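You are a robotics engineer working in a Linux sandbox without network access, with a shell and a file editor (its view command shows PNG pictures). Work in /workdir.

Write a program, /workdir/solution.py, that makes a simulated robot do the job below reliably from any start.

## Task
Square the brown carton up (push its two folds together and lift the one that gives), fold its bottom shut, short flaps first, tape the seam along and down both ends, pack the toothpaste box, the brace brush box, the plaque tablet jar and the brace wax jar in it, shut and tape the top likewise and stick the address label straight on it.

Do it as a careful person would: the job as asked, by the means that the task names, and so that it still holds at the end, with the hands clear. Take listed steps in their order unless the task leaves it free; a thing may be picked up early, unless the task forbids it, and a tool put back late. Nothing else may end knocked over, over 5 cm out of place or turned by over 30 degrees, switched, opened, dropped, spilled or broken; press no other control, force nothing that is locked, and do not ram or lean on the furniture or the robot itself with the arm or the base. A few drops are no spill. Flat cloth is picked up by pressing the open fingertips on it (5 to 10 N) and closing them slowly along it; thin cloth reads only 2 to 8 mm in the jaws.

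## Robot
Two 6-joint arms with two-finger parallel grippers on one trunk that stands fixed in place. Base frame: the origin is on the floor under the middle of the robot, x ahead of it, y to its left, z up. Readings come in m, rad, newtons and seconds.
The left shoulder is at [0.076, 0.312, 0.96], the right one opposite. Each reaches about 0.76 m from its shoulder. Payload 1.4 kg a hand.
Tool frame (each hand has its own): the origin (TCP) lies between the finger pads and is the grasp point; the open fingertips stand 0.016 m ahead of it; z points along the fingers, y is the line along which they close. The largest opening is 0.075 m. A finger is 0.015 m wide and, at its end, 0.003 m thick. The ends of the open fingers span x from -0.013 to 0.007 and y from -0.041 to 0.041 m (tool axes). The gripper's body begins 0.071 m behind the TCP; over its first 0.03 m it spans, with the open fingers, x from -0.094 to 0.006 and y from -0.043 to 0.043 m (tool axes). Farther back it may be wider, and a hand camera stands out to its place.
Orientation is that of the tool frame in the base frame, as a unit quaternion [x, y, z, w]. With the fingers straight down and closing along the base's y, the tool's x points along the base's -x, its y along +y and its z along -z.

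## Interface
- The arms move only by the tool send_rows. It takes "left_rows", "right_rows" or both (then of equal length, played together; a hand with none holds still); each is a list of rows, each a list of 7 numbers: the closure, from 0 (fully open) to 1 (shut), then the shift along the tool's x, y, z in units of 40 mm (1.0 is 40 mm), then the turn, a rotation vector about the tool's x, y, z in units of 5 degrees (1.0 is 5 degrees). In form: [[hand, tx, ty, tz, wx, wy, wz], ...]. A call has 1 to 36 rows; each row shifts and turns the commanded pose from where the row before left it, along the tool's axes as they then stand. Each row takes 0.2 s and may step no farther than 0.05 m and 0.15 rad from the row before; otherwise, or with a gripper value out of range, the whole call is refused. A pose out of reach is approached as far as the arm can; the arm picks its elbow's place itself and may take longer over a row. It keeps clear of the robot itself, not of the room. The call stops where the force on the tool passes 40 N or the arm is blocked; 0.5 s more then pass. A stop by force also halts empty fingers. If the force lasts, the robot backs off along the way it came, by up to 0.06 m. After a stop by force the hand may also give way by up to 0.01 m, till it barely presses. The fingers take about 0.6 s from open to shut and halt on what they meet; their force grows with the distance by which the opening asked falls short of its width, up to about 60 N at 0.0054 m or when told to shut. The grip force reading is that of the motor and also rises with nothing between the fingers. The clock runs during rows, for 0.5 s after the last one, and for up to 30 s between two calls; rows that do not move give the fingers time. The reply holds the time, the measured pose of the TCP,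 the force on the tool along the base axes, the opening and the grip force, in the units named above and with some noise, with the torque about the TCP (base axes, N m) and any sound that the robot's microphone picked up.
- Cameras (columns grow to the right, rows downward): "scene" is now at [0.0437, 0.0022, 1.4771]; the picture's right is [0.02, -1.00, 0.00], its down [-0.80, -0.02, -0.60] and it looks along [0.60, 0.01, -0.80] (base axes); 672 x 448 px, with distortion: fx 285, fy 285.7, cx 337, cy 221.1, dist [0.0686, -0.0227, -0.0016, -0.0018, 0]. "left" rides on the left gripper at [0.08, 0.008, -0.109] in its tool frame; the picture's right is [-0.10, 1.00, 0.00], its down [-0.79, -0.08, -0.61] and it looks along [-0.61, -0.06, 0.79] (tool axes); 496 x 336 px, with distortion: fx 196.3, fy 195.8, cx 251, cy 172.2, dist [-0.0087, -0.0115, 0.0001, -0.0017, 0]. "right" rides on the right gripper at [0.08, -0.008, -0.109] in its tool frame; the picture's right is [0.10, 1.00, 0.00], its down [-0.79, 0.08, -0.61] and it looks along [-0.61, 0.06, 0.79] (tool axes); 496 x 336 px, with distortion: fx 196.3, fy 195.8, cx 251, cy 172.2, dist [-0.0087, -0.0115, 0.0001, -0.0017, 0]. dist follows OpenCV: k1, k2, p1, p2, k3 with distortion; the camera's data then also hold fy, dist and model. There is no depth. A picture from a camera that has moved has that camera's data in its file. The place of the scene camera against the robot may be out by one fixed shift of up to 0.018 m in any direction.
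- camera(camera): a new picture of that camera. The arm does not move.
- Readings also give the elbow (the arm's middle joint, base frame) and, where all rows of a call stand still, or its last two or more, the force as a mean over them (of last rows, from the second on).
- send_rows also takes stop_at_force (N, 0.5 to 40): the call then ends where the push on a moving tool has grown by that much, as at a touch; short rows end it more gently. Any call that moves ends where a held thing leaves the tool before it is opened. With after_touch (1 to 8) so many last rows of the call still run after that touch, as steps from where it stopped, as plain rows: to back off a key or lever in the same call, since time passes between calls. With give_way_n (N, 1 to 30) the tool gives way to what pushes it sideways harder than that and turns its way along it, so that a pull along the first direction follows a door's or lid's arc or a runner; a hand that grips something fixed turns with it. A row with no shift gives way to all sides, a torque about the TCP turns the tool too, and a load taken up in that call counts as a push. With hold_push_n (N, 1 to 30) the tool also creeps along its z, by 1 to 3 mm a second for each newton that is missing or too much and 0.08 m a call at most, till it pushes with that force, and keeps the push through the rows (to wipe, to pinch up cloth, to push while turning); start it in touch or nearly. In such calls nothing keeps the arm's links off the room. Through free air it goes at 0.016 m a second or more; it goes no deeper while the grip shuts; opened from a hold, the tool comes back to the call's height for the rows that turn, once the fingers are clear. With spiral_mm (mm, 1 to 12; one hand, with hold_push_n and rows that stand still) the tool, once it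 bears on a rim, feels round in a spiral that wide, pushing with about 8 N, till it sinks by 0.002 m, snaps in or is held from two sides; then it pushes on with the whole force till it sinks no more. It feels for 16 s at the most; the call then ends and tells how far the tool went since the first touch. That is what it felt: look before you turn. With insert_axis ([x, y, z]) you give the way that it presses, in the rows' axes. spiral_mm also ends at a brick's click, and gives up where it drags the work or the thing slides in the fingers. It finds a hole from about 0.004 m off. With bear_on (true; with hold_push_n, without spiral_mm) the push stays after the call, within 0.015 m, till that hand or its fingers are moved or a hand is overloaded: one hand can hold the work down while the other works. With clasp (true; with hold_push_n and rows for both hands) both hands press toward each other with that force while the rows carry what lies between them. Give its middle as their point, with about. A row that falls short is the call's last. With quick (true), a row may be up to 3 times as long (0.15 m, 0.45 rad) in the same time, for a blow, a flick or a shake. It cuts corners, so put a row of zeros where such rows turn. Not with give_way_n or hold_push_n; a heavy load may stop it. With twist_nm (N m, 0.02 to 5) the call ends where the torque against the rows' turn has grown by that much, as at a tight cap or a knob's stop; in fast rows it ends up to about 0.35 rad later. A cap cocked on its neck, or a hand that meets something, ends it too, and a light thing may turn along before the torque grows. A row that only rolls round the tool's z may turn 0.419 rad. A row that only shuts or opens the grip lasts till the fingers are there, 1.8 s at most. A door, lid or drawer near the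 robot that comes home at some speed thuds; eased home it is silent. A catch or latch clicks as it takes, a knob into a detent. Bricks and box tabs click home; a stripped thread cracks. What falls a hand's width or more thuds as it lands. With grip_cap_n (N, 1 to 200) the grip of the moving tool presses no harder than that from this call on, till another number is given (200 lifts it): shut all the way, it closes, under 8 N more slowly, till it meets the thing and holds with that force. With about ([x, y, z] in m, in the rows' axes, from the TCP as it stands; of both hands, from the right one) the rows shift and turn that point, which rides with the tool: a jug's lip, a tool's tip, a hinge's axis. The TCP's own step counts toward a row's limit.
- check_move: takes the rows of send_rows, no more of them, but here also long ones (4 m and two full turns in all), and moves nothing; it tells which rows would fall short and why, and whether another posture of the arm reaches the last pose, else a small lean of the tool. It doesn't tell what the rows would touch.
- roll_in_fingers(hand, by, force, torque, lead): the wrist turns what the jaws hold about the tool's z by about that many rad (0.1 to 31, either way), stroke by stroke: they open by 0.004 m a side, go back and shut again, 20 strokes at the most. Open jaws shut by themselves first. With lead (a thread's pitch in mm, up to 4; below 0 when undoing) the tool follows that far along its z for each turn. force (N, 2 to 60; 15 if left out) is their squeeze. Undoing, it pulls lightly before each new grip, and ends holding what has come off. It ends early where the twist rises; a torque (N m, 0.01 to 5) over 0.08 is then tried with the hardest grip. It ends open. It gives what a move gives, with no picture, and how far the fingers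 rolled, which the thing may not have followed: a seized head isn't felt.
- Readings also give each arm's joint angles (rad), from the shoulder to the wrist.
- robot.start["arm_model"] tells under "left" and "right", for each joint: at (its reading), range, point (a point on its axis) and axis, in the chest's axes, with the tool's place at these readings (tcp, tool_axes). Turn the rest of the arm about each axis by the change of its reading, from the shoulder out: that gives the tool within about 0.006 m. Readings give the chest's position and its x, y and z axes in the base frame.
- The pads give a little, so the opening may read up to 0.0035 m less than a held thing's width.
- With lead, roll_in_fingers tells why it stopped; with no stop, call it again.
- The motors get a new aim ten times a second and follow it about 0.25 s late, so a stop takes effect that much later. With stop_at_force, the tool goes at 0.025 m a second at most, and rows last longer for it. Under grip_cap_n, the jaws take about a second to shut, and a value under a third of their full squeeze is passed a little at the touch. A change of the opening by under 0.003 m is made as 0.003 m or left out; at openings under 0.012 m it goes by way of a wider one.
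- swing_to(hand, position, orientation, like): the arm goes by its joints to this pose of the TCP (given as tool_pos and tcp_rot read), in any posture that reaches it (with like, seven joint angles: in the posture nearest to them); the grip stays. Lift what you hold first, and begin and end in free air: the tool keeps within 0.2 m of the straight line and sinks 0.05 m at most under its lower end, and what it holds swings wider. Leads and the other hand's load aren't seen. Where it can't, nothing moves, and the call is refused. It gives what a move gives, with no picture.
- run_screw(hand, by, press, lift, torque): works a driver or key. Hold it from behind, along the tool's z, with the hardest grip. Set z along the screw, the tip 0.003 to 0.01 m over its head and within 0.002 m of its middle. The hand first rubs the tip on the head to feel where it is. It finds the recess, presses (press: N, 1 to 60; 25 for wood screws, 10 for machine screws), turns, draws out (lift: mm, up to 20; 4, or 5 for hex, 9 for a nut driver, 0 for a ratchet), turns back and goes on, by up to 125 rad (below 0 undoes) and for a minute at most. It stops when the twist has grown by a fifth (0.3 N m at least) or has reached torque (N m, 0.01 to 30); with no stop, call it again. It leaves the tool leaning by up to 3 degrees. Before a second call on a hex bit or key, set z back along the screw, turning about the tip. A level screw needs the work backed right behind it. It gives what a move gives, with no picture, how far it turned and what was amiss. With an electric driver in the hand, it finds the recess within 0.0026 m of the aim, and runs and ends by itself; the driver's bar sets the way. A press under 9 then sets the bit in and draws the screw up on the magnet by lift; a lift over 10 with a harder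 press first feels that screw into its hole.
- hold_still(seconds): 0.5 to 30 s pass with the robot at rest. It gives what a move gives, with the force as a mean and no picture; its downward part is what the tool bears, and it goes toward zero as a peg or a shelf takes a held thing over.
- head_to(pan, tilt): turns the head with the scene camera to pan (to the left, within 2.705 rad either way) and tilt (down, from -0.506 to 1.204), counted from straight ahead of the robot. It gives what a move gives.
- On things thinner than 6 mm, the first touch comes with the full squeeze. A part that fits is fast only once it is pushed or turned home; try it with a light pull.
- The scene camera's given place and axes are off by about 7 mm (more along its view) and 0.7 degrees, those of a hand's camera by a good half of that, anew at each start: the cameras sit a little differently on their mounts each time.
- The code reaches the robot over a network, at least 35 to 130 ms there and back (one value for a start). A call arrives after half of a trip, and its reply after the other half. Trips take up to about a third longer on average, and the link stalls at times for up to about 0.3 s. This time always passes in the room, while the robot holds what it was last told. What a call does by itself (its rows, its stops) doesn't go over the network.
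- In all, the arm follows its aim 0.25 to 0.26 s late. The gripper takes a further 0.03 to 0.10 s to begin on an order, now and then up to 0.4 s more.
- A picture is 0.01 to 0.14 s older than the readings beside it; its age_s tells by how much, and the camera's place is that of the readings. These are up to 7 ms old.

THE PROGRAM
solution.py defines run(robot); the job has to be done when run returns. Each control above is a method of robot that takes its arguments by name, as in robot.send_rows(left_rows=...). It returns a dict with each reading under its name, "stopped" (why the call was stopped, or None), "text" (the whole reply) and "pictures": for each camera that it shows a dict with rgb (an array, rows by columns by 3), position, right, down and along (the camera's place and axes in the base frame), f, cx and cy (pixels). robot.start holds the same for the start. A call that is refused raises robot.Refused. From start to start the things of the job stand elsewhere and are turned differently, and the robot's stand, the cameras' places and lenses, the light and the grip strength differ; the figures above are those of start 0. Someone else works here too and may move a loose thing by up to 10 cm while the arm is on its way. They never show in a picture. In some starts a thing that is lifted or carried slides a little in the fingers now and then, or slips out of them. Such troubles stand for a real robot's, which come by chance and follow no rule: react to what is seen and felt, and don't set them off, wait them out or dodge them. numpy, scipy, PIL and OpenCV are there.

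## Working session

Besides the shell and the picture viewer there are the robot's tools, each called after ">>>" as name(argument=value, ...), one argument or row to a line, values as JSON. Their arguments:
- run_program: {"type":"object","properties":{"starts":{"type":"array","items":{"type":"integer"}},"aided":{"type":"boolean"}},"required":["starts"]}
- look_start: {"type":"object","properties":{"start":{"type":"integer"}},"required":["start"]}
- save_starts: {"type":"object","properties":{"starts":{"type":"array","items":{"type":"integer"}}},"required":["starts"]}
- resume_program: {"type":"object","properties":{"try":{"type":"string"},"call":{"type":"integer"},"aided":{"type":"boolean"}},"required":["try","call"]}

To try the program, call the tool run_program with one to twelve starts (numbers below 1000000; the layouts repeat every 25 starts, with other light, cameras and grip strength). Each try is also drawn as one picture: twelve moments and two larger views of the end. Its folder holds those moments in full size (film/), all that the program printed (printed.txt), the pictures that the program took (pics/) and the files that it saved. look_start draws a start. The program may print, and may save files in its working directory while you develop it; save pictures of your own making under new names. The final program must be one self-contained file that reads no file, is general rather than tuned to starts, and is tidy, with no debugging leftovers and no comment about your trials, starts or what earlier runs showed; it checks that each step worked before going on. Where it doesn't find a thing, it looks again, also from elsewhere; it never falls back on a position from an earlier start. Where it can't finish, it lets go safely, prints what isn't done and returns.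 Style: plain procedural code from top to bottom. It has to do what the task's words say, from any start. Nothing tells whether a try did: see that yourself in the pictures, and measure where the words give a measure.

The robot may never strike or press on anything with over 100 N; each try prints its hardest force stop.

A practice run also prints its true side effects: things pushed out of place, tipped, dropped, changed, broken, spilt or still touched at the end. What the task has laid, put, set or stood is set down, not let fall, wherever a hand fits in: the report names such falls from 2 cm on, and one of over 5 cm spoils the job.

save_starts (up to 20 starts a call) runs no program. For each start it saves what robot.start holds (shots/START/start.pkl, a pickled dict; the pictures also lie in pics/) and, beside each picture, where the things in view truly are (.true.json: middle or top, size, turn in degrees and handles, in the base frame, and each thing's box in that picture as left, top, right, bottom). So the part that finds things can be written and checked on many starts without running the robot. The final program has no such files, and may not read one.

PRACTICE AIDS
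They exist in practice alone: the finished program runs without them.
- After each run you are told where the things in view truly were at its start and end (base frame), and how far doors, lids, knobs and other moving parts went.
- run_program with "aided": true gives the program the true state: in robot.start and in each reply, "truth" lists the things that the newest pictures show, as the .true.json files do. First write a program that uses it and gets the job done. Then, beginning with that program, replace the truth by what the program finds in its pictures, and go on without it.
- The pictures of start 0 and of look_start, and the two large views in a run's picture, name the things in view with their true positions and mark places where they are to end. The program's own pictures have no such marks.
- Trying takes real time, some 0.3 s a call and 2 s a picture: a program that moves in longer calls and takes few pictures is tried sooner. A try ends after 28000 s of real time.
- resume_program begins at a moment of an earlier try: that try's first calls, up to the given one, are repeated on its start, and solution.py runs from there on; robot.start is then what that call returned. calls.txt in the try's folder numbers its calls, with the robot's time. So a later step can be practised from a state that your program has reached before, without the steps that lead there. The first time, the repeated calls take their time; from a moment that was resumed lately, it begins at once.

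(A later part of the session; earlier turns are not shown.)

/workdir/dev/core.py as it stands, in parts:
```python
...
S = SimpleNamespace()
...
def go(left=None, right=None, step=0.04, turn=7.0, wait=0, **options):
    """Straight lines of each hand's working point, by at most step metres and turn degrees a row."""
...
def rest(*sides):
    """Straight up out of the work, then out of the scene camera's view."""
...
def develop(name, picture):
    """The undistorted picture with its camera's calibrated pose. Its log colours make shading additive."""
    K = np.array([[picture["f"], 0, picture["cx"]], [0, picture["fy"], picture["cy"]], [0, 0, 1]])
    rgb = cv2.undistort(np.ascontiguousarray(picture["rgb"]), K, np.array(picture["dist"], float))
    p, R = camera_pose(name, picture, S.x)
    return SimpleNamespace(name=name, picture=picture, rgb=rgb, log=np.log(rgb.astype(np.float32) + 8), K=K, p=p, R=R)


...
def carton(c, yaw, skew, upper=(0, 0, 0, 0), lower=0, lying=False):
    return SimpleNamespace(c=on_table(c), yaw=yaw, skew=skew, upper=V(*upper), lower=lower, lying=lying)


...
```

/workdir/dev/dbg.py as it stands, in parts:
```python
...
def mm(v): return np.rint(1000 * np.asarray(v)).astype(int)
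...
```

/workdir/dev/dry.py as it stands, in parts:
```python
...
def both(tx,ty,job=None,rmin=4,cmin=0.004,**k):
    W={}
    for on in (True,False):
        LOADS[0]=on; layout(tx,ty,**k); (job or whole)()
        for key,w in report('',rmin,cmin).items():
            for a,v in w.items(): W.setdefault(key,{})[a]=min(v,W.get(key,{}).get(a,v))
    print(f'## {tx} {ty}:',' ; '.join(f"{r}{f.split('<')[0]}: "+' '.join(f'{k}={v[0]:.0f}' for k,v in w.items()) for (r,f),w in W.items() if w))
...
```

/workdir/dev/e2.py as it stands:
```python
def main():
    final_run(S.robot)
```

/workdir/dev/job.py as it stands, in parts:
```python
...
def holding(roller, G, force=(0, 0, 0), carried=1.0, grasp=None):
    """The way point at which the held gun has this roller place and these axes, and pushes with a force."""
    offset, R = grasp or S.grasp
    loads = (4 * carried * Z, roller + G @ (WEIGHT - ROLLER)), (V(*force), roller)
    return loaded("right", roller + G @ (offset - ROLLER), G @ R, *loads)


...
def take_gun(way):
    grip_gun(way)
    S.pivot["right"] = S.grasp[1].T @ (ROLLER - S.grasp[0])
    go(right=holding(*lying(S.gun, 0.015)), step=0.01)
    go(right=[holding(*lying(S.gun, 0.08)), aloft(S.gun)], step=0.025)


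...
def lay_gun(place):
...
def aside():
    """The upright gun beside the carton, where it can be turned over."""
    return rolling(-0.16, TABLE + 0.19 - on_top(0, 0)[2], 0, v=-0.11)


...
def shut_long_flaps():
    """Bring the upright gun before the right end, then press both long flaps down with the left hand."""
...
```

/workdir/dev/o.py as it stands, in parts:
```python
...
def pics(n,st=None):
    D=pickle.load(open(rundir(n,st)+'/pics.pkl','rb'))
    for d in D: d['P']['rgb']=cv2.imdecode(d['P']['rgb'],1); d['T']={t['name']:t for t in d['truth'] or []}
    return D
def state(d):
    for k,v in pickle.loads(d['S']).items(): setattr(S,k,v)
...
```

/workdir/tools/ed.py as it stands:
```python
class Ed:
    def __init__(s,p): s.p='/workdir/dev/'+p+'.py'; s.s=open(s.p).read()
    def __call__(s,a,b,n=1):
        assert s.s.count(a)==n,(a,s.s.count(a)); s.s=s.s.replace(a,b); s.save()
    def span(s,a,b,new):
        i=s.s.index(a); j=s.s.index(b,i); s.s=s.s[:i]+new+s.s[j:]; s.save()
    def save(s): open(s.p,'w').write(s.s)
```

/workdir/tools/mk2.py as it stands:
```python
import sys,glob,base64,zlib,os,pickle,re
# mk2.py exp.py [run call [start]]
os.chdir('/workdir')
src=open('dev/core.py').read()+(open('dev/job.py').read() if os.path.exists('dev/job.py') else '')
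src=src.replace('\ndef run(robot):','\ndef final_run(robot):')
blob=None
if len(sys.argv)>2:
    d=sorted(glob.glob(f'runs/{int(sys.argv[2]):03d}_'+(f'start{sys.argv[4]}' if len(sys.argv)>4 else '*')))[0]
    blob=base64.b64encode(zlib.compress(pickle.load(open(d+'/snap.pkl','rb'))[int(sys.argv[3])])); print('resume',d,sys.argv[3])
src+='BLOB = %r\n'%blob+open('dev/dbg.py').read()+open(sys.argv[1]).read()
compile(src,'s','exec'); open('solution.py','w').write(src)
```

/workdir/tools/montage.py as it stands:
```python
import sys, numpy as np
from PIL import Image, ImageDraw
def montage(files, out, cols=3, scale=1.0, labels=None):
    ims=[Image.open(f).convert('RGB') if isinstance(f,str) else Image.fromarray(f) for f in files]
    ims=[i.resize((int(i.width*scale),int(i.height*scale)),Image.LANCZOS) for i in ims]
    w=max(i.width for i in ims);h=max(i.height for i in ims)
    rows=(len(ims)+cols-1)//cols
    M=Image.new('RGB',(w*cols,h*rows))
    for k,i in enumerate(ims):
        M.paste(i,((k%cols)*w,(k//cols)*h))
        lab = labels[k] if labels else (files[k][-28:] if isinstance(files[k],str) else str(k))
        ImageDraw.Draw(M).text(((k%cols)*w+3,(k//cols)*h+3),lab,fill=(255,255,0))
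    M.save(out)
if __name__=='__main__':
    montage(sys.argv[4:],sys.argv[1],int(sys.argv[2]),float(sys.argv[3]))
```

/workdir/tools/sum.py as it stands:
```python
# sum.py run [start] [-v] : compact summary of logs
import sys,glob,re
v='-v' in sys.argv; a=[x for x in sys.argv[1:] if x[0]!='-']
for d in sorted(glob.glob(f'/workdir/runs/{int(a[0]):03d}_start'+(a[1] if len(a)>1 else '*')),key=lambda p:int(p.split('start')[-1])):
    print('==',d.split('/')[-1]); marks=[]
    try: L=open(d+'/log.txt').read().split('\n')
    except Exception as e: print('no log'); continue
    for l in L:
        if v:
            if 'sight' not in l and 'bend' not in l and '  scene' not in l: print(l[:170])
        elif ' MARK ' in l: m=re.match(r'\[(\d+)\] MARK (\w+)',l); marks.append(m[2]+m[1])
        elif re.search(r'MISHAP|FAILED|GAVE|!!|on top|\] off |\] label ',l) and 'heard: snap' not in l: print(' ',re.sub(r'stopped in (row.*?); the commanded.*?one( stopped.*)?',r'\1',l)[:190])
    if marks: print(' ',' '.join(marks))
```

```bash
cd /workdir && sed -n 80,120p dev/dry.py; cat >> dev/dry.py <<'E'
def by_handle(v,g): return g
def gunjob():
    S.box=S.guess=carton(S.bench.c,S.bench.yaw,90,upper=(50,90,50,90)); S.gun.side=1
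    take_gun("plain"); lay_gun(S.parking); S.gun.side=1; S.grasp=None; rest()
    take_gun("reversed"); shut_long_flaps(); S.box.upper=np.full(4,90.0); rest("left"); go(right=aside()); lay_gun(S.parking); S.grasp=None; rest()
    take_gun("plain"); lay_gun(S.home)
E
cat > tmp/t3.py <<'E'
exec(open('/workdir/dev/dry.py').read())
for tx,ty,fx in ((.41,.24,-.08),(.41,.24,-.05),(.41,.24,-.02),(.46,.24,-.08),(.46,.24,-.05),(.51,.24,-.08),(.56,.34,-.1),(.41,.19,-.05),(.41,.29,-.05)):
    both(tx,ty,gunjob,cmin=0.015,fx=fx); print('    ',fx,mm(S.parking.c),round(S.parking.yaw))
E
python3 tmp/t3.py
```

```text
    print(f'## {tx} {ty}:',' ; '.join(f"{r}{f.split('<')[0]}: "+' '.join(f'{k}={v[0]:.0f}' for k,v in w.items()) for (r,f),w in W.items() if w))
def see_label(v,h,near,r,yaw=0): return SimpleNamespace(c=on_table(near) if near.any() else np.zeros(3),yaw=yaw,score=1)
def rips(): S.r=getattr(S,'r',0)+5; return S.r
def felt(side,flap,near): return min(near+14,57.9) if near<57 else 70,LEVER
def recheck(*g,**k): find_carton(*g); return S.box
def whole():
    square_up(); stand_up(); shut_and_tape(); tumble(); S.round=1; stand_up()
    for item in ITEMS: pack(item)
    shut_and_tape(); put_gun_back(); stick_label(); check_label()
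TRUTH={}
WANT={}; _reachable=reachable
def reachable(side,p,R):
    q,Q=_reachable(side,p,R)
    if q is not p: WANT[q.tobytes()]=(p,R)
    return q,Q
## 0.41 0.24: 
     -0.08 [ 490 -415  740] 88
## 0.41 0.24: 
     -0.05 [ 505 -400  740] 90
## 0.41 0.24: 
     -0.02 [ 265 -355  740] 52
## 0.46 0.24: 0lay_gun: gun-box=0 ; 0shut_long_flaps: gun-box=0
     -0.08 [ 535 -385  740] 84
## 0.46 0.24: 0lay_gun: gun-box=-9 ; 0shut_long_flaps: gun-box=-9
     -0.05 [ 550 -355  740] 88
## 0.51 0.24: 0lay_gun: gun-box=-0 ; 0shut_long_flaps: gun-box=-0
     -0.08 [ 565 -325  740] 82
## 0.56 0.34: 0grip_gun: r-feeder=10 ; 0lay_gun: r-feeder=9
     -0.1 [ 520 -520  740] 41
## 0.41 0.19: 0lay_gun: gun-box=13 ; 0shut_long_flaps: gun-box=13
     -0.05 [ 505 -445  740] 85
## 0.41 0.29: 
     -0.05 [ 505 -385  740] 92
```

```bash
cd /workdir && python3 - <<'E'
import sys; sys.path.insert(0,'tools')
from ed import Ed
e=Ed('job')
e('''    return holding(roller - 0.04 * Y, G)''','''    return holding(roller - max(roller[1] - S.bench.c[1] + 0.21, 0.04) * Y, G)''')
e('''higher than the label feeder and a little away from the carton.''','''higher than the label feeder and away from the carton.''')
E
python3 tmp/t3.py
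```

```text
## 0.41 0.24: 
     -0.08 [ 490 -415  740] 88
## 0.41 0.24: 
     -0.05 [ 505 -400  740] 90
## 0.41 0.24: 
     -0.02 [ 265 -355  740] 52
## 0.46 0.24: 0shut_long_flaps: gun-box=15
     -0.08 [ 535 -385  740] 84
## 0.46 0.24: 0take_gun: rJ4lean=-4 ; 0lay_gun: rJ4lean=-4
     -0.05 [ 550 -355  740] 88
## 0.51 0.24: 0take_gun: rJ4lean=-4 rJ3lean=-4 ; 0lay_gun: rJ4lean=-4 gun-box=9 rJ3lean=-4 ; 0shut_long_flaps: gun-box=8
     -0.08 [ 565 -325  740] 82
## 0.56 0.34: 0grip_gun: r-feeder=10 ; 0lay_gun: r-feeder=9
     -0.1 [ 520 -520  740] 41
## 0.41 0.19: 
     -0.05 [ 505 -445  740] 85
## 0.41 0.29: 
     -0.05 [ 505 -385  740] 92
```

```bash
cd /workdir && python3 tools/mk2.py dev/e2.py
```

```text
(no output)
```

>>> run_program(
  starts=[16,0,3,4,5,6],
)

```text
start 16: the program ran to its end; ended at 1254 s after 518 calls; force stops 0; side effects: none; picture: runs/108_start16/film.png
truly, at the start (base frame, m): brown carton middle [0.415, 0.02, 0.742], turned -90.0 degrees; toothpaste box middle [0.508, 0.24, 0.759], turned -90.0 degrees; brown carton inside top [0.37, 0.02, 0.813], turned -90.0 degrees; brace brush box middle [0.425, 0.24, 0.755], turned -90.0 degrees; plaque tablet jar middle [0.33, 0.28, 0.764], turned -90.0 degrees; brace wax jar middle [0.33, 0.202, 0.76], turned -90.0 degrees; address label middle [0.359, -0.48, 0.815], turned -90.0 degrees; brown carton back bottom flap middle [0.329, -0.12, 0.751], turned to 0.0 degrees (shut 90.0, open 0.0); white goods tray middle [0.41, 0.24, 0.745], turned -90.0 degrees; brown carton front bottom flap middle [0.329, 0.02, 0.742], turned to 0.0 degrees (shut 90.0, open 0.0); brown carton left bottom flap middle [0.333, 0.05, 0.748], turned to 0.0 degrees (shut 90.0,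 open 0.0); brown carton back wall middle [0.415, -0.12, 0.751], turned to 178.0 degrees (shut 90.0, open 0.0); brown carton left wall middle [0.415, 0.05, 0.748], turned to 2.0 degrees (shut 90.0, open 0.0); folded teal t-shirt middle [0.394, 0.482, 0.792], turned -90.0 degrees; folded teal t-shirt middle [0.395, 0.483, 0.771], turned -89.0 degrees; folded teal t-shirt middle [0.399, 0.476, 0.75], turned -91.0 degrees
truly, at the end (base frame, m): brown carton middle [0.491, 0.048, 0.792], turned -37.0 degrees; brown carton inside top [0.448, -0.01, 0.748], turned -37.0 degrees; address label middle [0.43, -0.036, 0.845], turned 53.0 degrees; folded teal t-shirt middle [0.394, 0.482, 0.792], turned -90.0 degrees; folded teal t-shirt middle [0.395, 0.483, 0.771], turned -89.0 degrees; label feeder middle [0.391, -0.48, 0.777], turned -90.0 degrees; folded teal t-shirt middle [0.399, 0.476, 0.75], turned -91.0 degrees; red tape gun middle [0.42, -0.33, 0.769], turned -2.0 degrees; white goods tray middle [0.41, 0.24, 0.745], turned -90.0 degrees
truly, parts that move: brown carton back bottom flap turns from 90 (shut) to 0 (open) degrees: 0 at the start, -18.5 to 90.4 on the way, 90.2 at the end; brown carton front bottom flap turns from 90 (shut) to 0 (open) degrees: 0 at the start, -1 to 90.4 on the way, 90.1 at the end; brown carton left bottom flap turns from 90 (shut) to 0 (open) degrees: 0 at the start, 0 to 164.5 on the way, 89.8 at the end; brown carton back wall turns from 90 (shut) to 0 (open) degrees: 178 at the start, 45 to 178 on the way, 92.8 at the end; brown carton left wall turns from 90 (shut) to 0 (open) degrees: 2 at the start, 2 to 135 on the way, 87.2 at the end; brown carton left top flap turns from 90 (shut) to 0 (open) degrees: 0 at the start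, 0 to 163.8 on the way, 90.5 at the end; brown carton front top flap turns from 90 (shut) to 0 (open) degrees: 0 at the start, -18 to 90.3 on the way, 90.3 at the end; brown carton back top flap turns from 90 (shut) to 0 (open) degrees: 0 at the start, -0.7 to 90.4 on the way, 90.3 at the end
The carton is packed, taped and labelled.

start 0: the program ran to its end; ended at 1267 s after 527 calls; force stops 0; side effects: none; picture: runs/108_start0/film.png
truly, at the start (base frame, m): brown carton middle [0.487, 0.011, 0.742], turned -85.0 degrees; toothpaste box middle [0.608, 0.24, 0.759], turned -90.0 degrees; brown carton inside top [0.443, 0.007, 0.813], turned -85.0 degrees; brace brush box middle [0.525, 0.24, 0.755], turned -90.0 degrees; plaque tablet jar middle [0.43, 0.28, 0.764], turned -90.0 degrees; brace wax jar middle [0.43, 0.202, 0.76], turned -90.0 degrees; address label middle [0.503, -0.472, 0.815], turned -88.0 degrees; brown carton back bottom flap middle [0.414, -0.136, 0.751], turned to 0.0 degrees (shut 90.0, open 0.0); brown carton front bottom flap middle [0.401, 0.003, 0.742], turned to 0.0 degrees (shut 90.0, open 0.0); brown carton left bottom flap middle [0.402, 0.034, 0.748], turned to 0.0 degrees (shut 90.0, open 0.0); folded teal t-shirt middle [0.494, 0.482, 0.792], turned -90.0 degrees; folded teal t-shirt middle [0.495, 0.483, 0.771], turned -89.0 degrees; brown carton back wall middle [0.5, -0.128, 0.751], turned to 178.0 degrees (shut 90.0, open 0.0); folded teal t-shirt middle [0.499, 0.476, 0.75], turned -91.0 degrees; brown carton left wall middle [0.485, 0.041, 0.748], turned to 2.0 degrees (shut 90.0, open 0.0); brown carton back top flap middle [0.586, -0.121, 0.751], turned to 0.0 degrees (shut 90.0,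 open 0.0)
truly, at the end (base frame, m): brown carton middle [0.486, 0.048, 0.792], turned -33.0 degrees; brown carton inside top [0.447, -0.012, 0.748], turned -33.0 degrees; address label middle [0.429, -0.041, 0.845], turned 56.0 degrees; folded teal t-shirt middle [0.494, 0.482, 0.792], turned -90.0 degrees; folded teal t-shirt middle [0.495, 0.483, 0.771], turned -89.0 degrees; folded teal t-shirt middle [0.499, 0.476, 0.75], turned -91.0 degrees; label feeder middle [0.535, -0.471, 0.777], turned -88.0 degrees; red tape gun middle [0.501, -0.292, 0.769], turned -2.0 degrees; white goods tray middle [0.51, 0.24, 0.745], turned -90.0 degrees
truly, parts that move: brown carton back bottom flap turns from 90 (shut) to 0 (open) degrees: 0 at the start, -14.6 to 90.4 on the way, 90.2 at the end; brown carton front bottom flap turns from 90 (shut) to 0 (open) degrees: 0 at the start, -1.1 to 90.4 on the way, 90.1 at the end; brown carton left bottom flap turns from 90 (shut) to 0 (open) degrees: 0 at the start, 0 to 163.6 on the way, 89.7 at the end; brown carton back wall turns from 90 (shut) to 0 (open) degrees: 178 at the start, 45 to 178 on the way, 92.8 at the end; brown carton left wall turns from 90 (shut) to 0 (open) degrees: 2 at the start, 2 to 135 on the way, 87.2 at the end; brown carton back top flap turns from 90 (shut) to 0 (open) degrees: 0 at the start, -0.6 to 90.4 on the way, 90.3 at the end; brown carton left top flap turns from 90 (shut) to 0 (open) degrees: 0 at the start, 0 to 164 on the way, 91.1 at the end; brown carton front top flap turns from 90 (shut) to 0 (open) degrees: 0 at the start, -15 to 90.4 on the way, 90.3 at the end
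The carton is packed, taped and labelled.

start 3: the program ran to its end; ended at 1243 s after 515 calls; force stops 0; side effects: none; picture: runs/108_start3/film.png
truly, at the start (base frame, m): brown carton middle [0.452, 0.008, 0.742], turned -101.0 degrees; toothpaste box middle [0.608, 0.24, 0.759], turned -90.0 degrees; brown carton inside top [0.408, 0.017, 0.813], turned -101.0 degrees; brace brush box middle [0.525, 0.24, 0.755], turned -90.0 degrees; plaque tablet jar middle [0.43, 0.28, 0.764], turned -90.0 degrees; brace wax jar middle [0.43, 0.202, 0.76], turned -90.0 degrees; address label middle [0.483, -0.469, 0.815], turned -89.0 degrees; brown carton back bottom flap middle [0.341, -0.113, 0.751], turned to 0.0 degrees (shut 90.0, open 0.0); brown carton front bottom flap middle [0.367, 0.024, 0.742], turned to 0.0 degrees (shut 90.0, open 0.0); brown carton back wall middle [0.426, -0.129, 0.751], turned to 178.0 degrees (shut 90.0, open 0.0); brown carton left bottom flap middle [0.377, 0.053, 0.748], turned to 0.0 degrees (shut 90.0, open 0.0); folded teal t-shirt middle [0.494, 0.482, 0.792], turned -90.0 degrees; folded teal t-shirt middle [0.495, 0.483, 0.771], turned -89.0 degrees; folded teal t-shirt middle [0.499, 0.476, 0.75], turned -91.0 degrees; brown carton left wall middle [0.458, 0.038, 0.748], turned to 2.0 degrees (shut 90.0, open 0.0); brown carton back top flap middle [0.51, -0.146, 0.751], turned to 0.0 degrees (shut 90.0, open 0.0)
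truly, at the end (base frame, m): brown carton middle [0.497, 0.047, 0.792], turned -34.0 degrees; brown carton inside top [0.457, -0.012, 0.748], turned -34.0 degrees; address label middle [0.441, -0.038, 0.845], turned 56.0 degrees; folded teal t-shirt middle [0.494, 0.482, 0.792], turned -90.0 degrees; folded teal t-shirt middle [0.495, 0.483, 0.771], turned -89.0 degrees; folded teal t-shirt middle [0.499, 0.476, 0.75], turned -91.0 degrees; label feeder middle [0.515, -0.468, 0.777], turned -89.0 degrees; red tape gun middle [0.5, -0.32, 0.769], turned -6.0 degrees; white goods tray middle [0.51, 0.24, 0.745], turned -90.0 degrees
truly, parts that move: brown carton back bottom flap turns from 90 (shut) to 0 (open) degrees: 0 at the start, -18.7 to 90.4 on the way, 90.2 at the end; brown carton front bottom flap turns from 90 (shut) to 0 (open) degrees: 0 at the start, -0.8 to 90.4 on the way, 90.1 at the end; brown carton back wall turns from 90 (shut) to 0 (open) degrees: 178 at the start, 45 to 178 on the way, 92.8 at the end; brown carton left bottom flap turns from 90 (shut) to 0 (open) degrees: 0 at the start, 0 to 164.6 on the way, 89.8 at the end; brown carton left wall turns from 90 (shut) to 0 (open) degrees: 2 at the start, 2 to 135 on the way, 87.2 at the end; brown carton back top flap turns from 90 (shut) to 0 (open) degrees: 0 at the start, -0.9 to 90.3 on the way, 90.2 at the end; brown carton left top flap turns from 90 (shut) to 0 (open) degrees: 0 at the start, 0 to 163.9 on the way, 90.2 at the end; brown carton front top flap turns from 90 (shut) to 0 (open) degrees: 0 at the start, -14.5 to 90.4 on the way, 90.3 at the end
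The carton is packed, taped and labelled.

start 4: the program ran to its end; ended at 1265 s after 519 calls; force stops 0; side effects: none; picture: runs/108_start4/film.png
truly, at the start (base frame, m): toothpaste box middle [0.658, 0.34, 0.759], turned -90.0 degrees; brown carton inside top [0.484, 0.11, 0.813], turned -84.0 degrees; brace brush box middle [0.575, 0.34, 0.755], turned -90.0 degrees; plaque tablet jar middle [0.48, 0.38, 0.764], turned -90.0 degrees; brace wax jar middle [0.48, 0.302, 0.76], turned -90.0 degrees; address label middle [0.514, -0.378, 0.815], turned -86.0 degrees; brown carton back bottom flap middle [0.457, -0.033, 0.751], turned to 0.0 degrees (shut 90.0, open 0.0); brown carton front bottom flap middle [0.443, 0.106, 0.742], turned to 0.0 degrees (shut 90.0, open 0.0); brown carton left bottom flap middle [0.444, 0.136, 0.748], turned to 0.0 degrees (shut 90.0, open 0.0); brown carton back wall middle [0.543, -0.025, 0.751], turned to 178.0 degrees (shut 90.0, open 0.0); folded teal t-shirt middle [0.544, 0.582, 0.792], turned -90.0 degrees; brown carton left wall middle [0.526, 0.144, 0.748], turned to 2.0 degrees (shut 90.0, open 0.0); folded teal t-shirt middle [0.545, 0.583, 0.771], turned -89.0 degrees; folded teal t-shirt middle [0.549, 0.576, 0.75], turned -91.0 degrees; red tape gun middle [0.573, -0.198, 0.769], turned -5.0 degrees; brown carton back top flap middle [0.629, -0.016, 0.751], turned to 0.0 degrees (shut 90.0, open 0.0)
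truly, at the end (base frame, m): brown carton middle [0.506, 0.074, 0.792], turned -36.0 degrees; brown carton inside top [0.464, 0.016, 0.748], turned -36.0 degrees; address label middle [0.453, -0.007, 0.845], turned 54.0 degrees; folded teal t-shirt middle [0.544, 0.582, 0.792], turned -90.0 degrees; label feeder middle [0.546, -0.376, 0.777], turned -86.0 degrees; folded teal t-shirt middle [0.545, 0.583, 0.771], turned -89.0 degrees; folded teal t-shirt middle [0.549, 0.576, 0.75], turned -91.0 degrees; white goods tray middle [0.56, 0.34, 0.745], turned -90.0 degrees
truly, parts that move: brown carton back bottom flap turns from 90 (shut) to 0 (open) degrees: 0 at the start, -18.8 to 90.4 on the way, 90.2 at the end; brown carton front bottom flap turns from 90 (shut) to 0 (open) degrees: 0 at the start, -1.5 to 90.4 on the way, 90.1 at the end; brown carton left bottom flap turns from 90 (shut) to 0 (open) degrees: 0 at the start, 0 to 164.8 on the way, 89.8 at the end; brown carton back wall turns from 90 (shut) to 0 (open) degrees: 178 at the start, 45 to 178 on the way, 92.8 at the end; brown carton left wall turns from 90 (shut) to 0 (open) degrees: 2 at the start, 2 to 135 on the way, 87.2 at the end; brown carton back top flap turns from 90 (shut) to 0 (open) degrees: 0 at the start, -0.3 to 90.3 on the way, 90.2 at the end; brown carton left top flap turns from 90 (shut) to 0 (open) degrees: 0 at the start, 0 to 164.7 on the way, 90 at the end; brown carton front top flap turns from 90 (shut) to 0 (open) degrees: 0 at the start, -14.7 to 90.3 on the way, 90.3 at the end
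The carton is packed, taped and labelled.

start 5: the program ran to its end; ended at 1373 s after 568 calls; force stops 1, the hardest at 40 N; side effects: none; picture: runs/108_start5/film.png
truly, at the start (base frame, m): brown carton middle [0.494, 0.009, 0.742], turned -80.0 degrees; toothpaste box middle [0.613, 0.25, 0.759], turned -91.0 degrees; brown carton inside top [0.45, 0.001, 0.813], turned -80.0 degrees; brace brush box middle [0.53, 0.252, 0.755], turned -91.0 degrees; plaque tablet jar middle [0.436, 0.294, 0.764], turned -91.0 degrees; brace wax jar middle [0.434, 0.216, 0.76], turned -91.0 degrees; address label middle [0.503, -0.472, 0.815], turned -94.0 degrees; brown carton back bottom flap middle [0.434, -0.144, 0.751], turned to 0.0 degrees (shut 90.0, open 0.0); brown carton front bottom flap middle [0.409, -0.007, 0.742], turned to 0.0 degrees (shut 90.0, open 0.0); brown carton left bottom flap middle [0.407, 0.024, 0.748], turned to 0.0 degrees (shut 90.0, open 0.0); folded teal t-shirt middle [0.494, 0.482, 0.792], turned -90.0 degrees; brown carton back wall middle [0.519, -0.128, 0.751], turned to 178.0 degrees (shut 90.0, open 0.0); folded teal t-shirt middle [0.495, 0.483, 0.771], turned -89.0 degrees; folded teal t-shirt middle [0.499, 0.476, 0.75], turned -91.0 degrees; brown carton left wall middle [0.488, 0.039, 0.748], turned to 2.0 degrees (shut 90.0, open 0.0); red tape gun middle [0.502, -0.303, 0.769], turned -2.0 degrees
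truly, at the end (base frame, m): brown carton middle [0.505, 0.062, 0.792], turned -37.0 degrees; brown carton inside top [0.462, 0.004, 0.748], turned -37.0 degrees; address label middle [0.442, -0.022, 0.845], turned 54.0 degrees; folded teal t-shirt middle [0.494, 0.482, 0.792], turned -90.0 degrees; folded teal t-shirt middle [0.495, 0.483, 0.771], turned -89.0 degrees; folded teal t-shirt middle [0.499, 0.476, 0.75], turned -91.0 degrees; label feeder middle [0.535, -0.474, 0.777], turned -94.0 degrees; red tape gun middle [0.5, -0.301, 0.769], turned -3.0 degrees; white goods tray middle [0.515, 0.253, 0.745], turned -91.0 degrees
truly, parts that move: brown carton back bottom flap turns from 90 (shut) to 0 (open) degrees: 0 at the start, -20 to 90.4 on the way, 90 at the end; brown carton front bottom flap turns from 90 (shut) to 0 (open) degrees: 0 at the start, -0.9 to 90.4 on the way, 90 at the end; brown carton left bottom flap turns from 90 (shut) to 0 (open) degrees: 0 at the start, 0 to 164.4 on the way, 89.8 at the end; brown carton back wall turns from 90 (shut) to 0 (open) degrees: 178 at the start, 45 to 178 on the way, 92.8 at the end; brown carton left wall turns from 90 (shut) to 0 (open) degrees: 2 at the start, 2 to 135 on the way, 87.2 at the end; brown carton left top flap turns from 90 (shut) to 0 (open) degrees: 0 at the start, 0 to 164.2 on the way, 90.9 at the end; brown carton front top flap turns from 90 (shut) to 0 (open) degrees: 0 at the start, -16.9 to 90.4 on the way, 90.3 at the end; brown carton back top flap turns from 90 (shut) to 0 (open) degrees: 0 at the start, -0.6 to 90.4 on the way, 90.3 at the end
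The carton is packed, taped and labelled.

start 6: the program ran to its end; ended at 1320 s after 527 calls; force stops 0; side effects: none; picture: runs/108_start6/film.png
truly, at the start (base frame, m): toothpaste box middle [0.558, 0.29, 0.759], turned -90.0 degrees; brown carton inside top [0.378, 0.054, 0.813], turned -82.0 degrees; brace brush box middle [0.475, 0.29, 0.755], turned -90.0 degrees; plaque tablet jar middle [0.38, 0.33, 0.764], turned -90.0 degrees; brace wax jar middle [0.38, 0.252, 0.76], turned -90.0 degrees; address label middle [0.509, -0.435, 0.815], turned -87.0 degrees; white goods tray middle [0.46, 0.29, 0.745], turned -90.0 degrees; brown carton left bottom flap middle [0.336, 0.079, 0.748], turned to 0.0 degrees (shut 90.0, open 0.0); brown carton left wall middle [0.417, 0.091, 0.748], turned to 2.0 degrees (shut 90.0, open 0.0); brown carton front bottom flap middle [0.336, 0.048, 0.742], turned to 0.0 degrees (shut 90.0, open 0.0); label feeder middle [0.541, -0.434, 0.777], turned -87.0 degrees; red tape gun middle [0.473, -0.28, 0.769], turned 4.0 degrees; brown carton left top flap middle [0.499, 0.103, 0.748], turned to 0.0 degrees (shut 90.0, open 0.0); brown carton front top flap middle [0.507, 0.074, 0.742], turned to 0.0 degrees (shut 90.0, open 0.0); folded teal t-shirt middle [0.444, 0.532, 0.792], turned -90.0 degrees; folded teal t-shirt middle [0.445, 0.533, 0.771], turned -89.0 degrees
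truly, at the end (base frame, m): brown carton middle [0.503, 0.072, 0.792], turned -37.0 degrees; brown carton inside top [0.46, 0.015, 0.748], turned -37.0 degrees; address label middle [0.447, -0.008, 0.845], turned 53.0 degrees; folded teal t-shirt middle [0.444, 0.532, 0.792], turned -90.0 degrees; folded teal t-shirt middle [0.445, 0.533, 0.771], turned -89.0 degrees; folded teal t-shirt middle [0.449, 0.526, 0.75], turned -91.0 degrees; label feeder middle [0.541, -0.434, 0.777], turned -87.0 degrees; white goods tray middle [0.46, 0.29, 0.745], turned -90.0 degrees; red tape gun middle [0.478, -0.277, 0.769], turned 5.0 degrees
truly, parts that move: brown carton left bottom flap turns from 90 (shut) to 0 (open) degrees: 0 at the start, 0 to 164.7 on the way, 89.8 at the end; brown carton left wall turns from 90 (shut) to 0 (open) degrees: 2 at the start, 2 to 135 on the way, 87.2 at the end; brown carton front bottom flap turns from 90 (shut) to 0 (open) degrees: 0 at the start, -0.6 to 90.4 on the way, 90 at the end; brown carton left top flap turns from 90 (shut) to 0 (open) degrees: 0 at the start, 0 to 163.9 on the way, 90.7 at the end; brown carton front top flap turns from 90 (shut) to 0 (open) degrees: 0 at the start, -16 to 90.4 on the way, 90.3 at the end; brown carton right bottom flap turns from 90 (shut) to 0 (open) degrees: -0 at the start, -0 to 164.9 on the way, 89.7 at the end; brown carton back bottom flap turns from 90 (shut) to 0 (open) degrees: 0 at the start, -20.2 to 90.4 on the way, 90.2 at the end; brown carton back wall turns from 90 (shut) to 0 (open) degrees: 178 at the start, 45 to 178 on the way, 92.8 at the end
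The carton is packed, taped and labelled.
```

```bash
cd /workdir; ls -d runs/10[89]*; python3 tools/sum.py 108; grep -h "aligned\|seam " runs/108_start*/log.txt | cut -c1-90 | tr '\n' ' '
```

```text
runs/108_start0
runs/108_start16
runs/108_start3
runs/108_start4
runs/108_start5
runs/108_start6
== 108_start0
  [225] off [ -3 140 -45] rrrrrrrrrrrrrrrrs
  [472] off [ -5 142 -45] rrrrrrrrrrrrrrrrs
  [526]   on top (array([-34,   2,   0]), np.float64(-1.0))
  cal19 square75 stand91 broken117 short129 turn145 near161 far179 tape235 tumble269 stand285 toothpaste300 brace316 plaque332 brace348 filled355 broken378 short390 turn406 near423 far440 tape482 gun497
== 108_start3
  [214] off [  2 140 -45] rrrrrrrrrrrrrrs
  [262] !! row 5 (left hand): the held thing left the tool
  [460] off [  0 142 -47] rrrrrrrrrrrrrrrrs
  [514]   on top (array([-27,   1,   0]), np.float64(-1.0))
  cal19 square65 stand81 broken107 short119 turn135 near151 far168 tape224 tumble258 stand275 toothpaste290 brace306 plaque322 brace338 filled345 broken367 short379 turn395 near411 far428 tape470 gun485
== 108_start4
  [212] off [  3 141 -45] rrrrrrrrrrrrrrrs
  [300] MISHAP the plaque tablet jar was missed pack:1657 pick:1614
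  [463] off [  0 139 -48] rrrrrrrrrrrrrrrs
  [510] !!  right hand out of reach, approached as far as the arm can: row 1 (row 1: the arm can't take that pose from this posture; short by 0.008 m and 0.0 rad)
  [518]   on top (array([-24,  -2,   0]), np.float64(0.0))
  cal19 square65 stand81 broken105 short117 turn133 near149 far167 tape222 tumble246 stand262 toothpaste277 brace293 again310 plaque325 brace341 filled348 broken370 short382 turn398 near414 far431 tape473 gun488
== 108_start5
  [191] !! row 11 (right hand): the held thing left the tool
  [191] MISHAP a move was cut short (row 11 (right hand): the held thing left the tool) tape:1454 shut_long_flaps:1388 swing:312
  [203] !! row 3 (right hand): the force on the tool passed its limit at 40 N (the readings are from after the stop)
  [203] MISHAP a move was cut short (row 3 (right hand): the force on the tool passed its limit at 40 N (the readings are from after the stop)) tape:1452 park_gun:974 draw_gun:924
  [266] off [  0 139 -47] rrrrrrrrrrrrrrrrs
  [304] !! row 5 (left hand): the held thing left the tool
  [502] off [ -4 143 -47] rrrrrrrrrrrrrrrrs
  [556] MISHAP the carton has moved check_label:1758
  [567]   on top (array([-30,   2,   0]), np.float64(1.0))
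  cal19 square65 stand81 broken106 short118 turn134 near151 far168 again200 again212 tape276 tumble300 stand317 toothpaste332 brace348 plaque364 brace380 filled387 broken409 short421 turn437 near453 far470 tape512 gun527 again565
== 108_start6
  [210] off [  1 142 -46] rrrrrrrrrrrrrrrrrs
  [278] MISHAP the toothpaste box was missed pack:1657 pick:1614
  [472] off [  0 142 -46] rrrrrrrrrrrrrrrs
  [526]   on top (array([-26,  -2,   0]), np.float64(0.0))
  cal19 square62 stand78 broken102 short114 turn130 near147 far164 tape220 tumble256 stand272 again288 toothpaste303 brace319 plaque335 brace351 filled358 broken380 short392 turn408 near424 far441 tape482 gun497
== 108_start16
  [217] off [ -3 138 -49] rrrrrrrrrrrrrrrrrs
  [463] off [  0 140 -50] rrrrrrrrrrrrrrrrrsrsrs
  [517]   on top (array([-31,   0,   0]), np.float64(-1.0))
  cal19 square66 stand82 broken108 short120 turn136 near153 far171 tape227 tumble262 stand278 toothpaste293 brace309 plaque325 brace341 filled348 broken370 short382 turn398 near414 far431 tape473 gun488
[205]   aligned 0.89 -3 -0.7 [235]   seam 1.0 [452]   aligned 0.8 -6 -1.3 [482]   seam 1.0 [197]   aligned 0.96 -1 -0.2 [227]   seam 1.0 [443]   aligned 0.84 3 0.0 [473]   seam 1.0 [194]   aligned 0.83 -10 -2.0 [224]   seam 1.0 [440]   aligned 0.93 -6 -0.2 [470]   seam 1.0 [193]   aligned 0.82 -9 -1.1 [222]   seam 1.0 [443]   aligned 0.83 -6 0.0 [473]   seam 1.0 [248]   aligned 0.99 -2 -1.2 [276]   seam 1.0 [482]   aligned 0.98 4 -1.8 [512]   seam 1.0 [190]   aligned 0.81 -7 0.8 [220]   seam 1.0 [453]   aligned 0.94 -11 -5.0 [482]   seam 1.0 
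```

```bash
cd /workdir; python3 tools/sum.py 108 5 -v | awk -F'[][]' '$2>=168 && $2<=250' | cut -c1-150; echo; python3 tools/sum.py 108 4 -v | awk -F'[][]' '$2>=293 && $2<=325' | cut -c1-130;  echo; python3 tools/sum.py 108 6 -v | awk -F'[][]' '$2>=272 && $2<=303' | cut -c1-130; grep "^\[55[0-9]\]\|^\[56" runs/108_start5/log.txt | cut -c1-120
```

```text
[168] MARK far [466   9] yaw 55.7 skew 91.5 [49 89 53 91] err  
[169]   gun scene [ 449 -317] -9 1 2.25
[169]   ways False ['plain']
[183]   gun scene [ 363 -436] 57 1 2.25
[183]   ways True ['plain', 'reversed', 'from the far side']
[191] !! stopped in row 11 (right hand): the held thing left the tool; the commanded pose is now the measured one stopped in row 11 (right hand): the 
[191] MISHAP a move was cut short (stopped in row 11 (right hand): the held thing left the tool; the commanded pose is now the measured one) tape:1454
[191] then
[200] MARK again [467   9] yaw 55.6 skew 91.7 [49 89 53 91] err  
[201]   gun scene [ 613 -443] 108 1 2.06
[201]   ways False []
[201]   draw [ 563 -341  797] [ 0 73  0] 35 [ 0.09 -0.15 -0.98] 7.0
[203] !! stopped in row 3 (right hand): the force on the tool passed its limit at 40 N (the readings are from after the stop); the commanded pose is n
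[203] MISHAP a move was cut short (stopped in row 3 (right hand): the force on the tool passed its limit at 40 N (the readings are from after the stop
[203] then
[212] MARK again [467   9] yaw 55.7 skew 91.6 [49 89 54 91] err  
[213]   gun scene [ 608 -434] 108 1 2.12
[213]   ways False []
[213]   draw [ 559 -332  797] [-129   54    0] 35 [ 0.09 -0.15 -0.98] 7.0
[216] on roll [-2 -1 25]
[217] drawn [-97  60  13]
[221]   gun scene [ 546 -380] 123 1 1.94
[221]   ways False ['from the far side']
[223]   gun right [ 523 -342] -96 -1 1.5
[225]   gun scene [ 550 -380] 120 1 2.0
[237]   gun scene [ 384 -425] 57 1 2.25
[237]   ways True ['plain', 'reversed', 'from the far side']
[248]   aligned 0.99 -2 -1.2
[250] straddle [ 0 73 -2]

[293]   area 0.72
[293] MARK brace brush box [447  30] yaw 9.4 skew 87.3 [-2  0  3  0] err  
[297]   item [473 388 740] None 0.92 [38 38 40]
[299] at [4 0 3]
[300] MISHAP the plaque tablet jar was missed pack:1657 pick:1614
[300] then
[310] MARK again [447  31] yaw 9.0 skew 86.9 [-3 -1  3  0] err  
[313]   item [545 346 740] None 0.95 [38 38 40]
[315] at [2 0 4]
[316] held 37
[320]   shift 0
[321] low [14 33 47] 37
[325]   area 0.9
[325] MARK plaque tablet jar [447  30] yaw 9.1 skew 87.1 [-3 -1  2  0] err  

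[272] MARK stand [419  30] yaw 9.6 skew 87.2 [-3 -1  2  0] err  
[275]   item [555 293 740] 270 1.06 [125  36  30]
[277] at [ 0 -1  8]
[278] MISHAP the toothpaste box was missed pack:1657 pick:1614
[278] then
[288] MARK again [418  29] yaw 9.6 skew 87.2 [-4 -1  2  0] err  
[291]   item [531 293 740] 264 1.05 [125  36  30]
[293] at [ 0 -1  0]
[294] held 35
[298]   shift -2
[299] low [-39 -16  40] 35
[303]   area 0.65
[303] MARK toothpaste box [418  29] yaw 9.6 skew 87.3 [-4 -1  2  0] err  
[56] free [  2 163 132]
[554] label
[556]   sight left 13/0.27/23 [ 0 -1  0] [-0.   0.1 -0.1] [0 0]
[556] MISHAP the carton has moved check_label:1758
[556] then
[559]   scene ['-11/28', '-23/13', '-24/16', '-12/26', '-28/8'] 0.48
[560]   scene ['-12/28', '-17/17', '-12/27', '-14/26', '-20/17'] 0.48
[565]   sight left 15/0.41/35 [ 0 -1  0] [-0.1  0.1 -0.1] [0 1]
[565]   sight right 20/0.45/41 [-1  0  2] [0.  0.1 0.1] [0 0]
[565] MARK again [460   7] yaw 52.9 skew 86.0 [90 90 90 90] err  
[567]   sight left 13/0.31/27 [ 0 -1  0] [ 0.   0.1 -0.1] [0 0]
[567]   on top (array([-30,   2,   0]), np.float64(1.0))
```

```bash
cd /workdir && python3 - <<'E'
import glob,re,collections
R=collections.defaultdict(list)
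for f in glob.glob('runs/098_*/log.txt')+glob.glob('runs/10[48]_*/log.txt'):
    last='start'; k=0; seen=collections.Counter()
    for l in open(f):
        m=re.match(r'\[\d+\] MARK (\w+)',l)
        if m and m[1]!='again': seen[m[1]]+=1; last=m[1]+str(seen[m[1]]); k=0
        if 'MISHAP' in l: last='x'
        m=re.search(r'sight (\w+) (-?\d+)/([\d.]+)/(\d+)',l)
        if m and last!='x': R[last].append(float(m[3])*int(m[4]))
for k,v in R.items(): print(k,len(v),[round(x,1) for x in sorted(v)[:5]])
E
cat > tmp/t2.py <<'E'
exec(open('/workdir/dev/o.py').read())
D=[d for d in pics(108,5) if d['n'] in (201,213,221,556)]+[d for d in pics(108,6) if d['n'] in (275,291)]
ims=[]
for d in D:
    state(d); v=develop(d['name'],d['P']); im=v.rgb[40:300,230:620] if d['name']=='scene' else v.rgb
    ims.append(cv2.resize(im,(420,280)))
montage(ims,'/workdir/tmp/m.png',3,1,[str(d['n']) for d in D])
E
python3 tmp/t2.py
```

```text
start 96 [12.0, 12.5, 12.8, 13.2, 13.2]
cal1 48 [14.8, 16.8, 20.8, 21.1, 24.5]
square1 48 [23.5, 36.6, 37.2, 38.4, 39.6]
stand1 288 [23.8, 24.4, 25.5, 26.6, 27.7]
broken1 288 [20.5, 22.0, 22.4, 24.3, 24.8]
short1 48 [27.1, 27.7, 27.7, 30.5, 32.2]
turn1 160 [23.7, 23.9, 25.5, 25.7, 25.8]
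near1 160 [31.0, 32.6, 32.9, 33.4, 33.8]
far1 14 [23.5, 30.5, 36.0, 40.2, 40.3]
tumble1 45 [36.0, 36.6, 37.6, 37.8, 37.8]
stand2 14 [57.0, 68.0, 68.6, 71.0, 75.6]
toothpaste1 14 [52.2, 55.8, 61.2, 62.4, 63.4]
brace1 13 [32.4, 34.0, 36.3, 38.2, 41.7]
plaque1 15 [46.5, 57.3, 60.3, 64.0, 65.3]
brace2 30 [38.6, 42.0, 44.6, 47.0, 49.0]
filled1 270 [36.8, 37.0, 37.8, 40.4, 40.4]
broken2 270 [27.9, 28.8, 32.2, 32.7, 33.0]
short2 45 [31.0, 32.9, 33.6, 33.7, 34.7]
turn2 150 [15.0, 16.0, 18.5, 20.7, 21.0]
near2 150 [24.8, 24.9, 26.8, 27.3, 28.2]
far2 14 [34.7, 36.6, 37.0, 37.1, 37.5]
gun1 30 [6.2, 7.2, 11.5, 12.2, 12.5]
```

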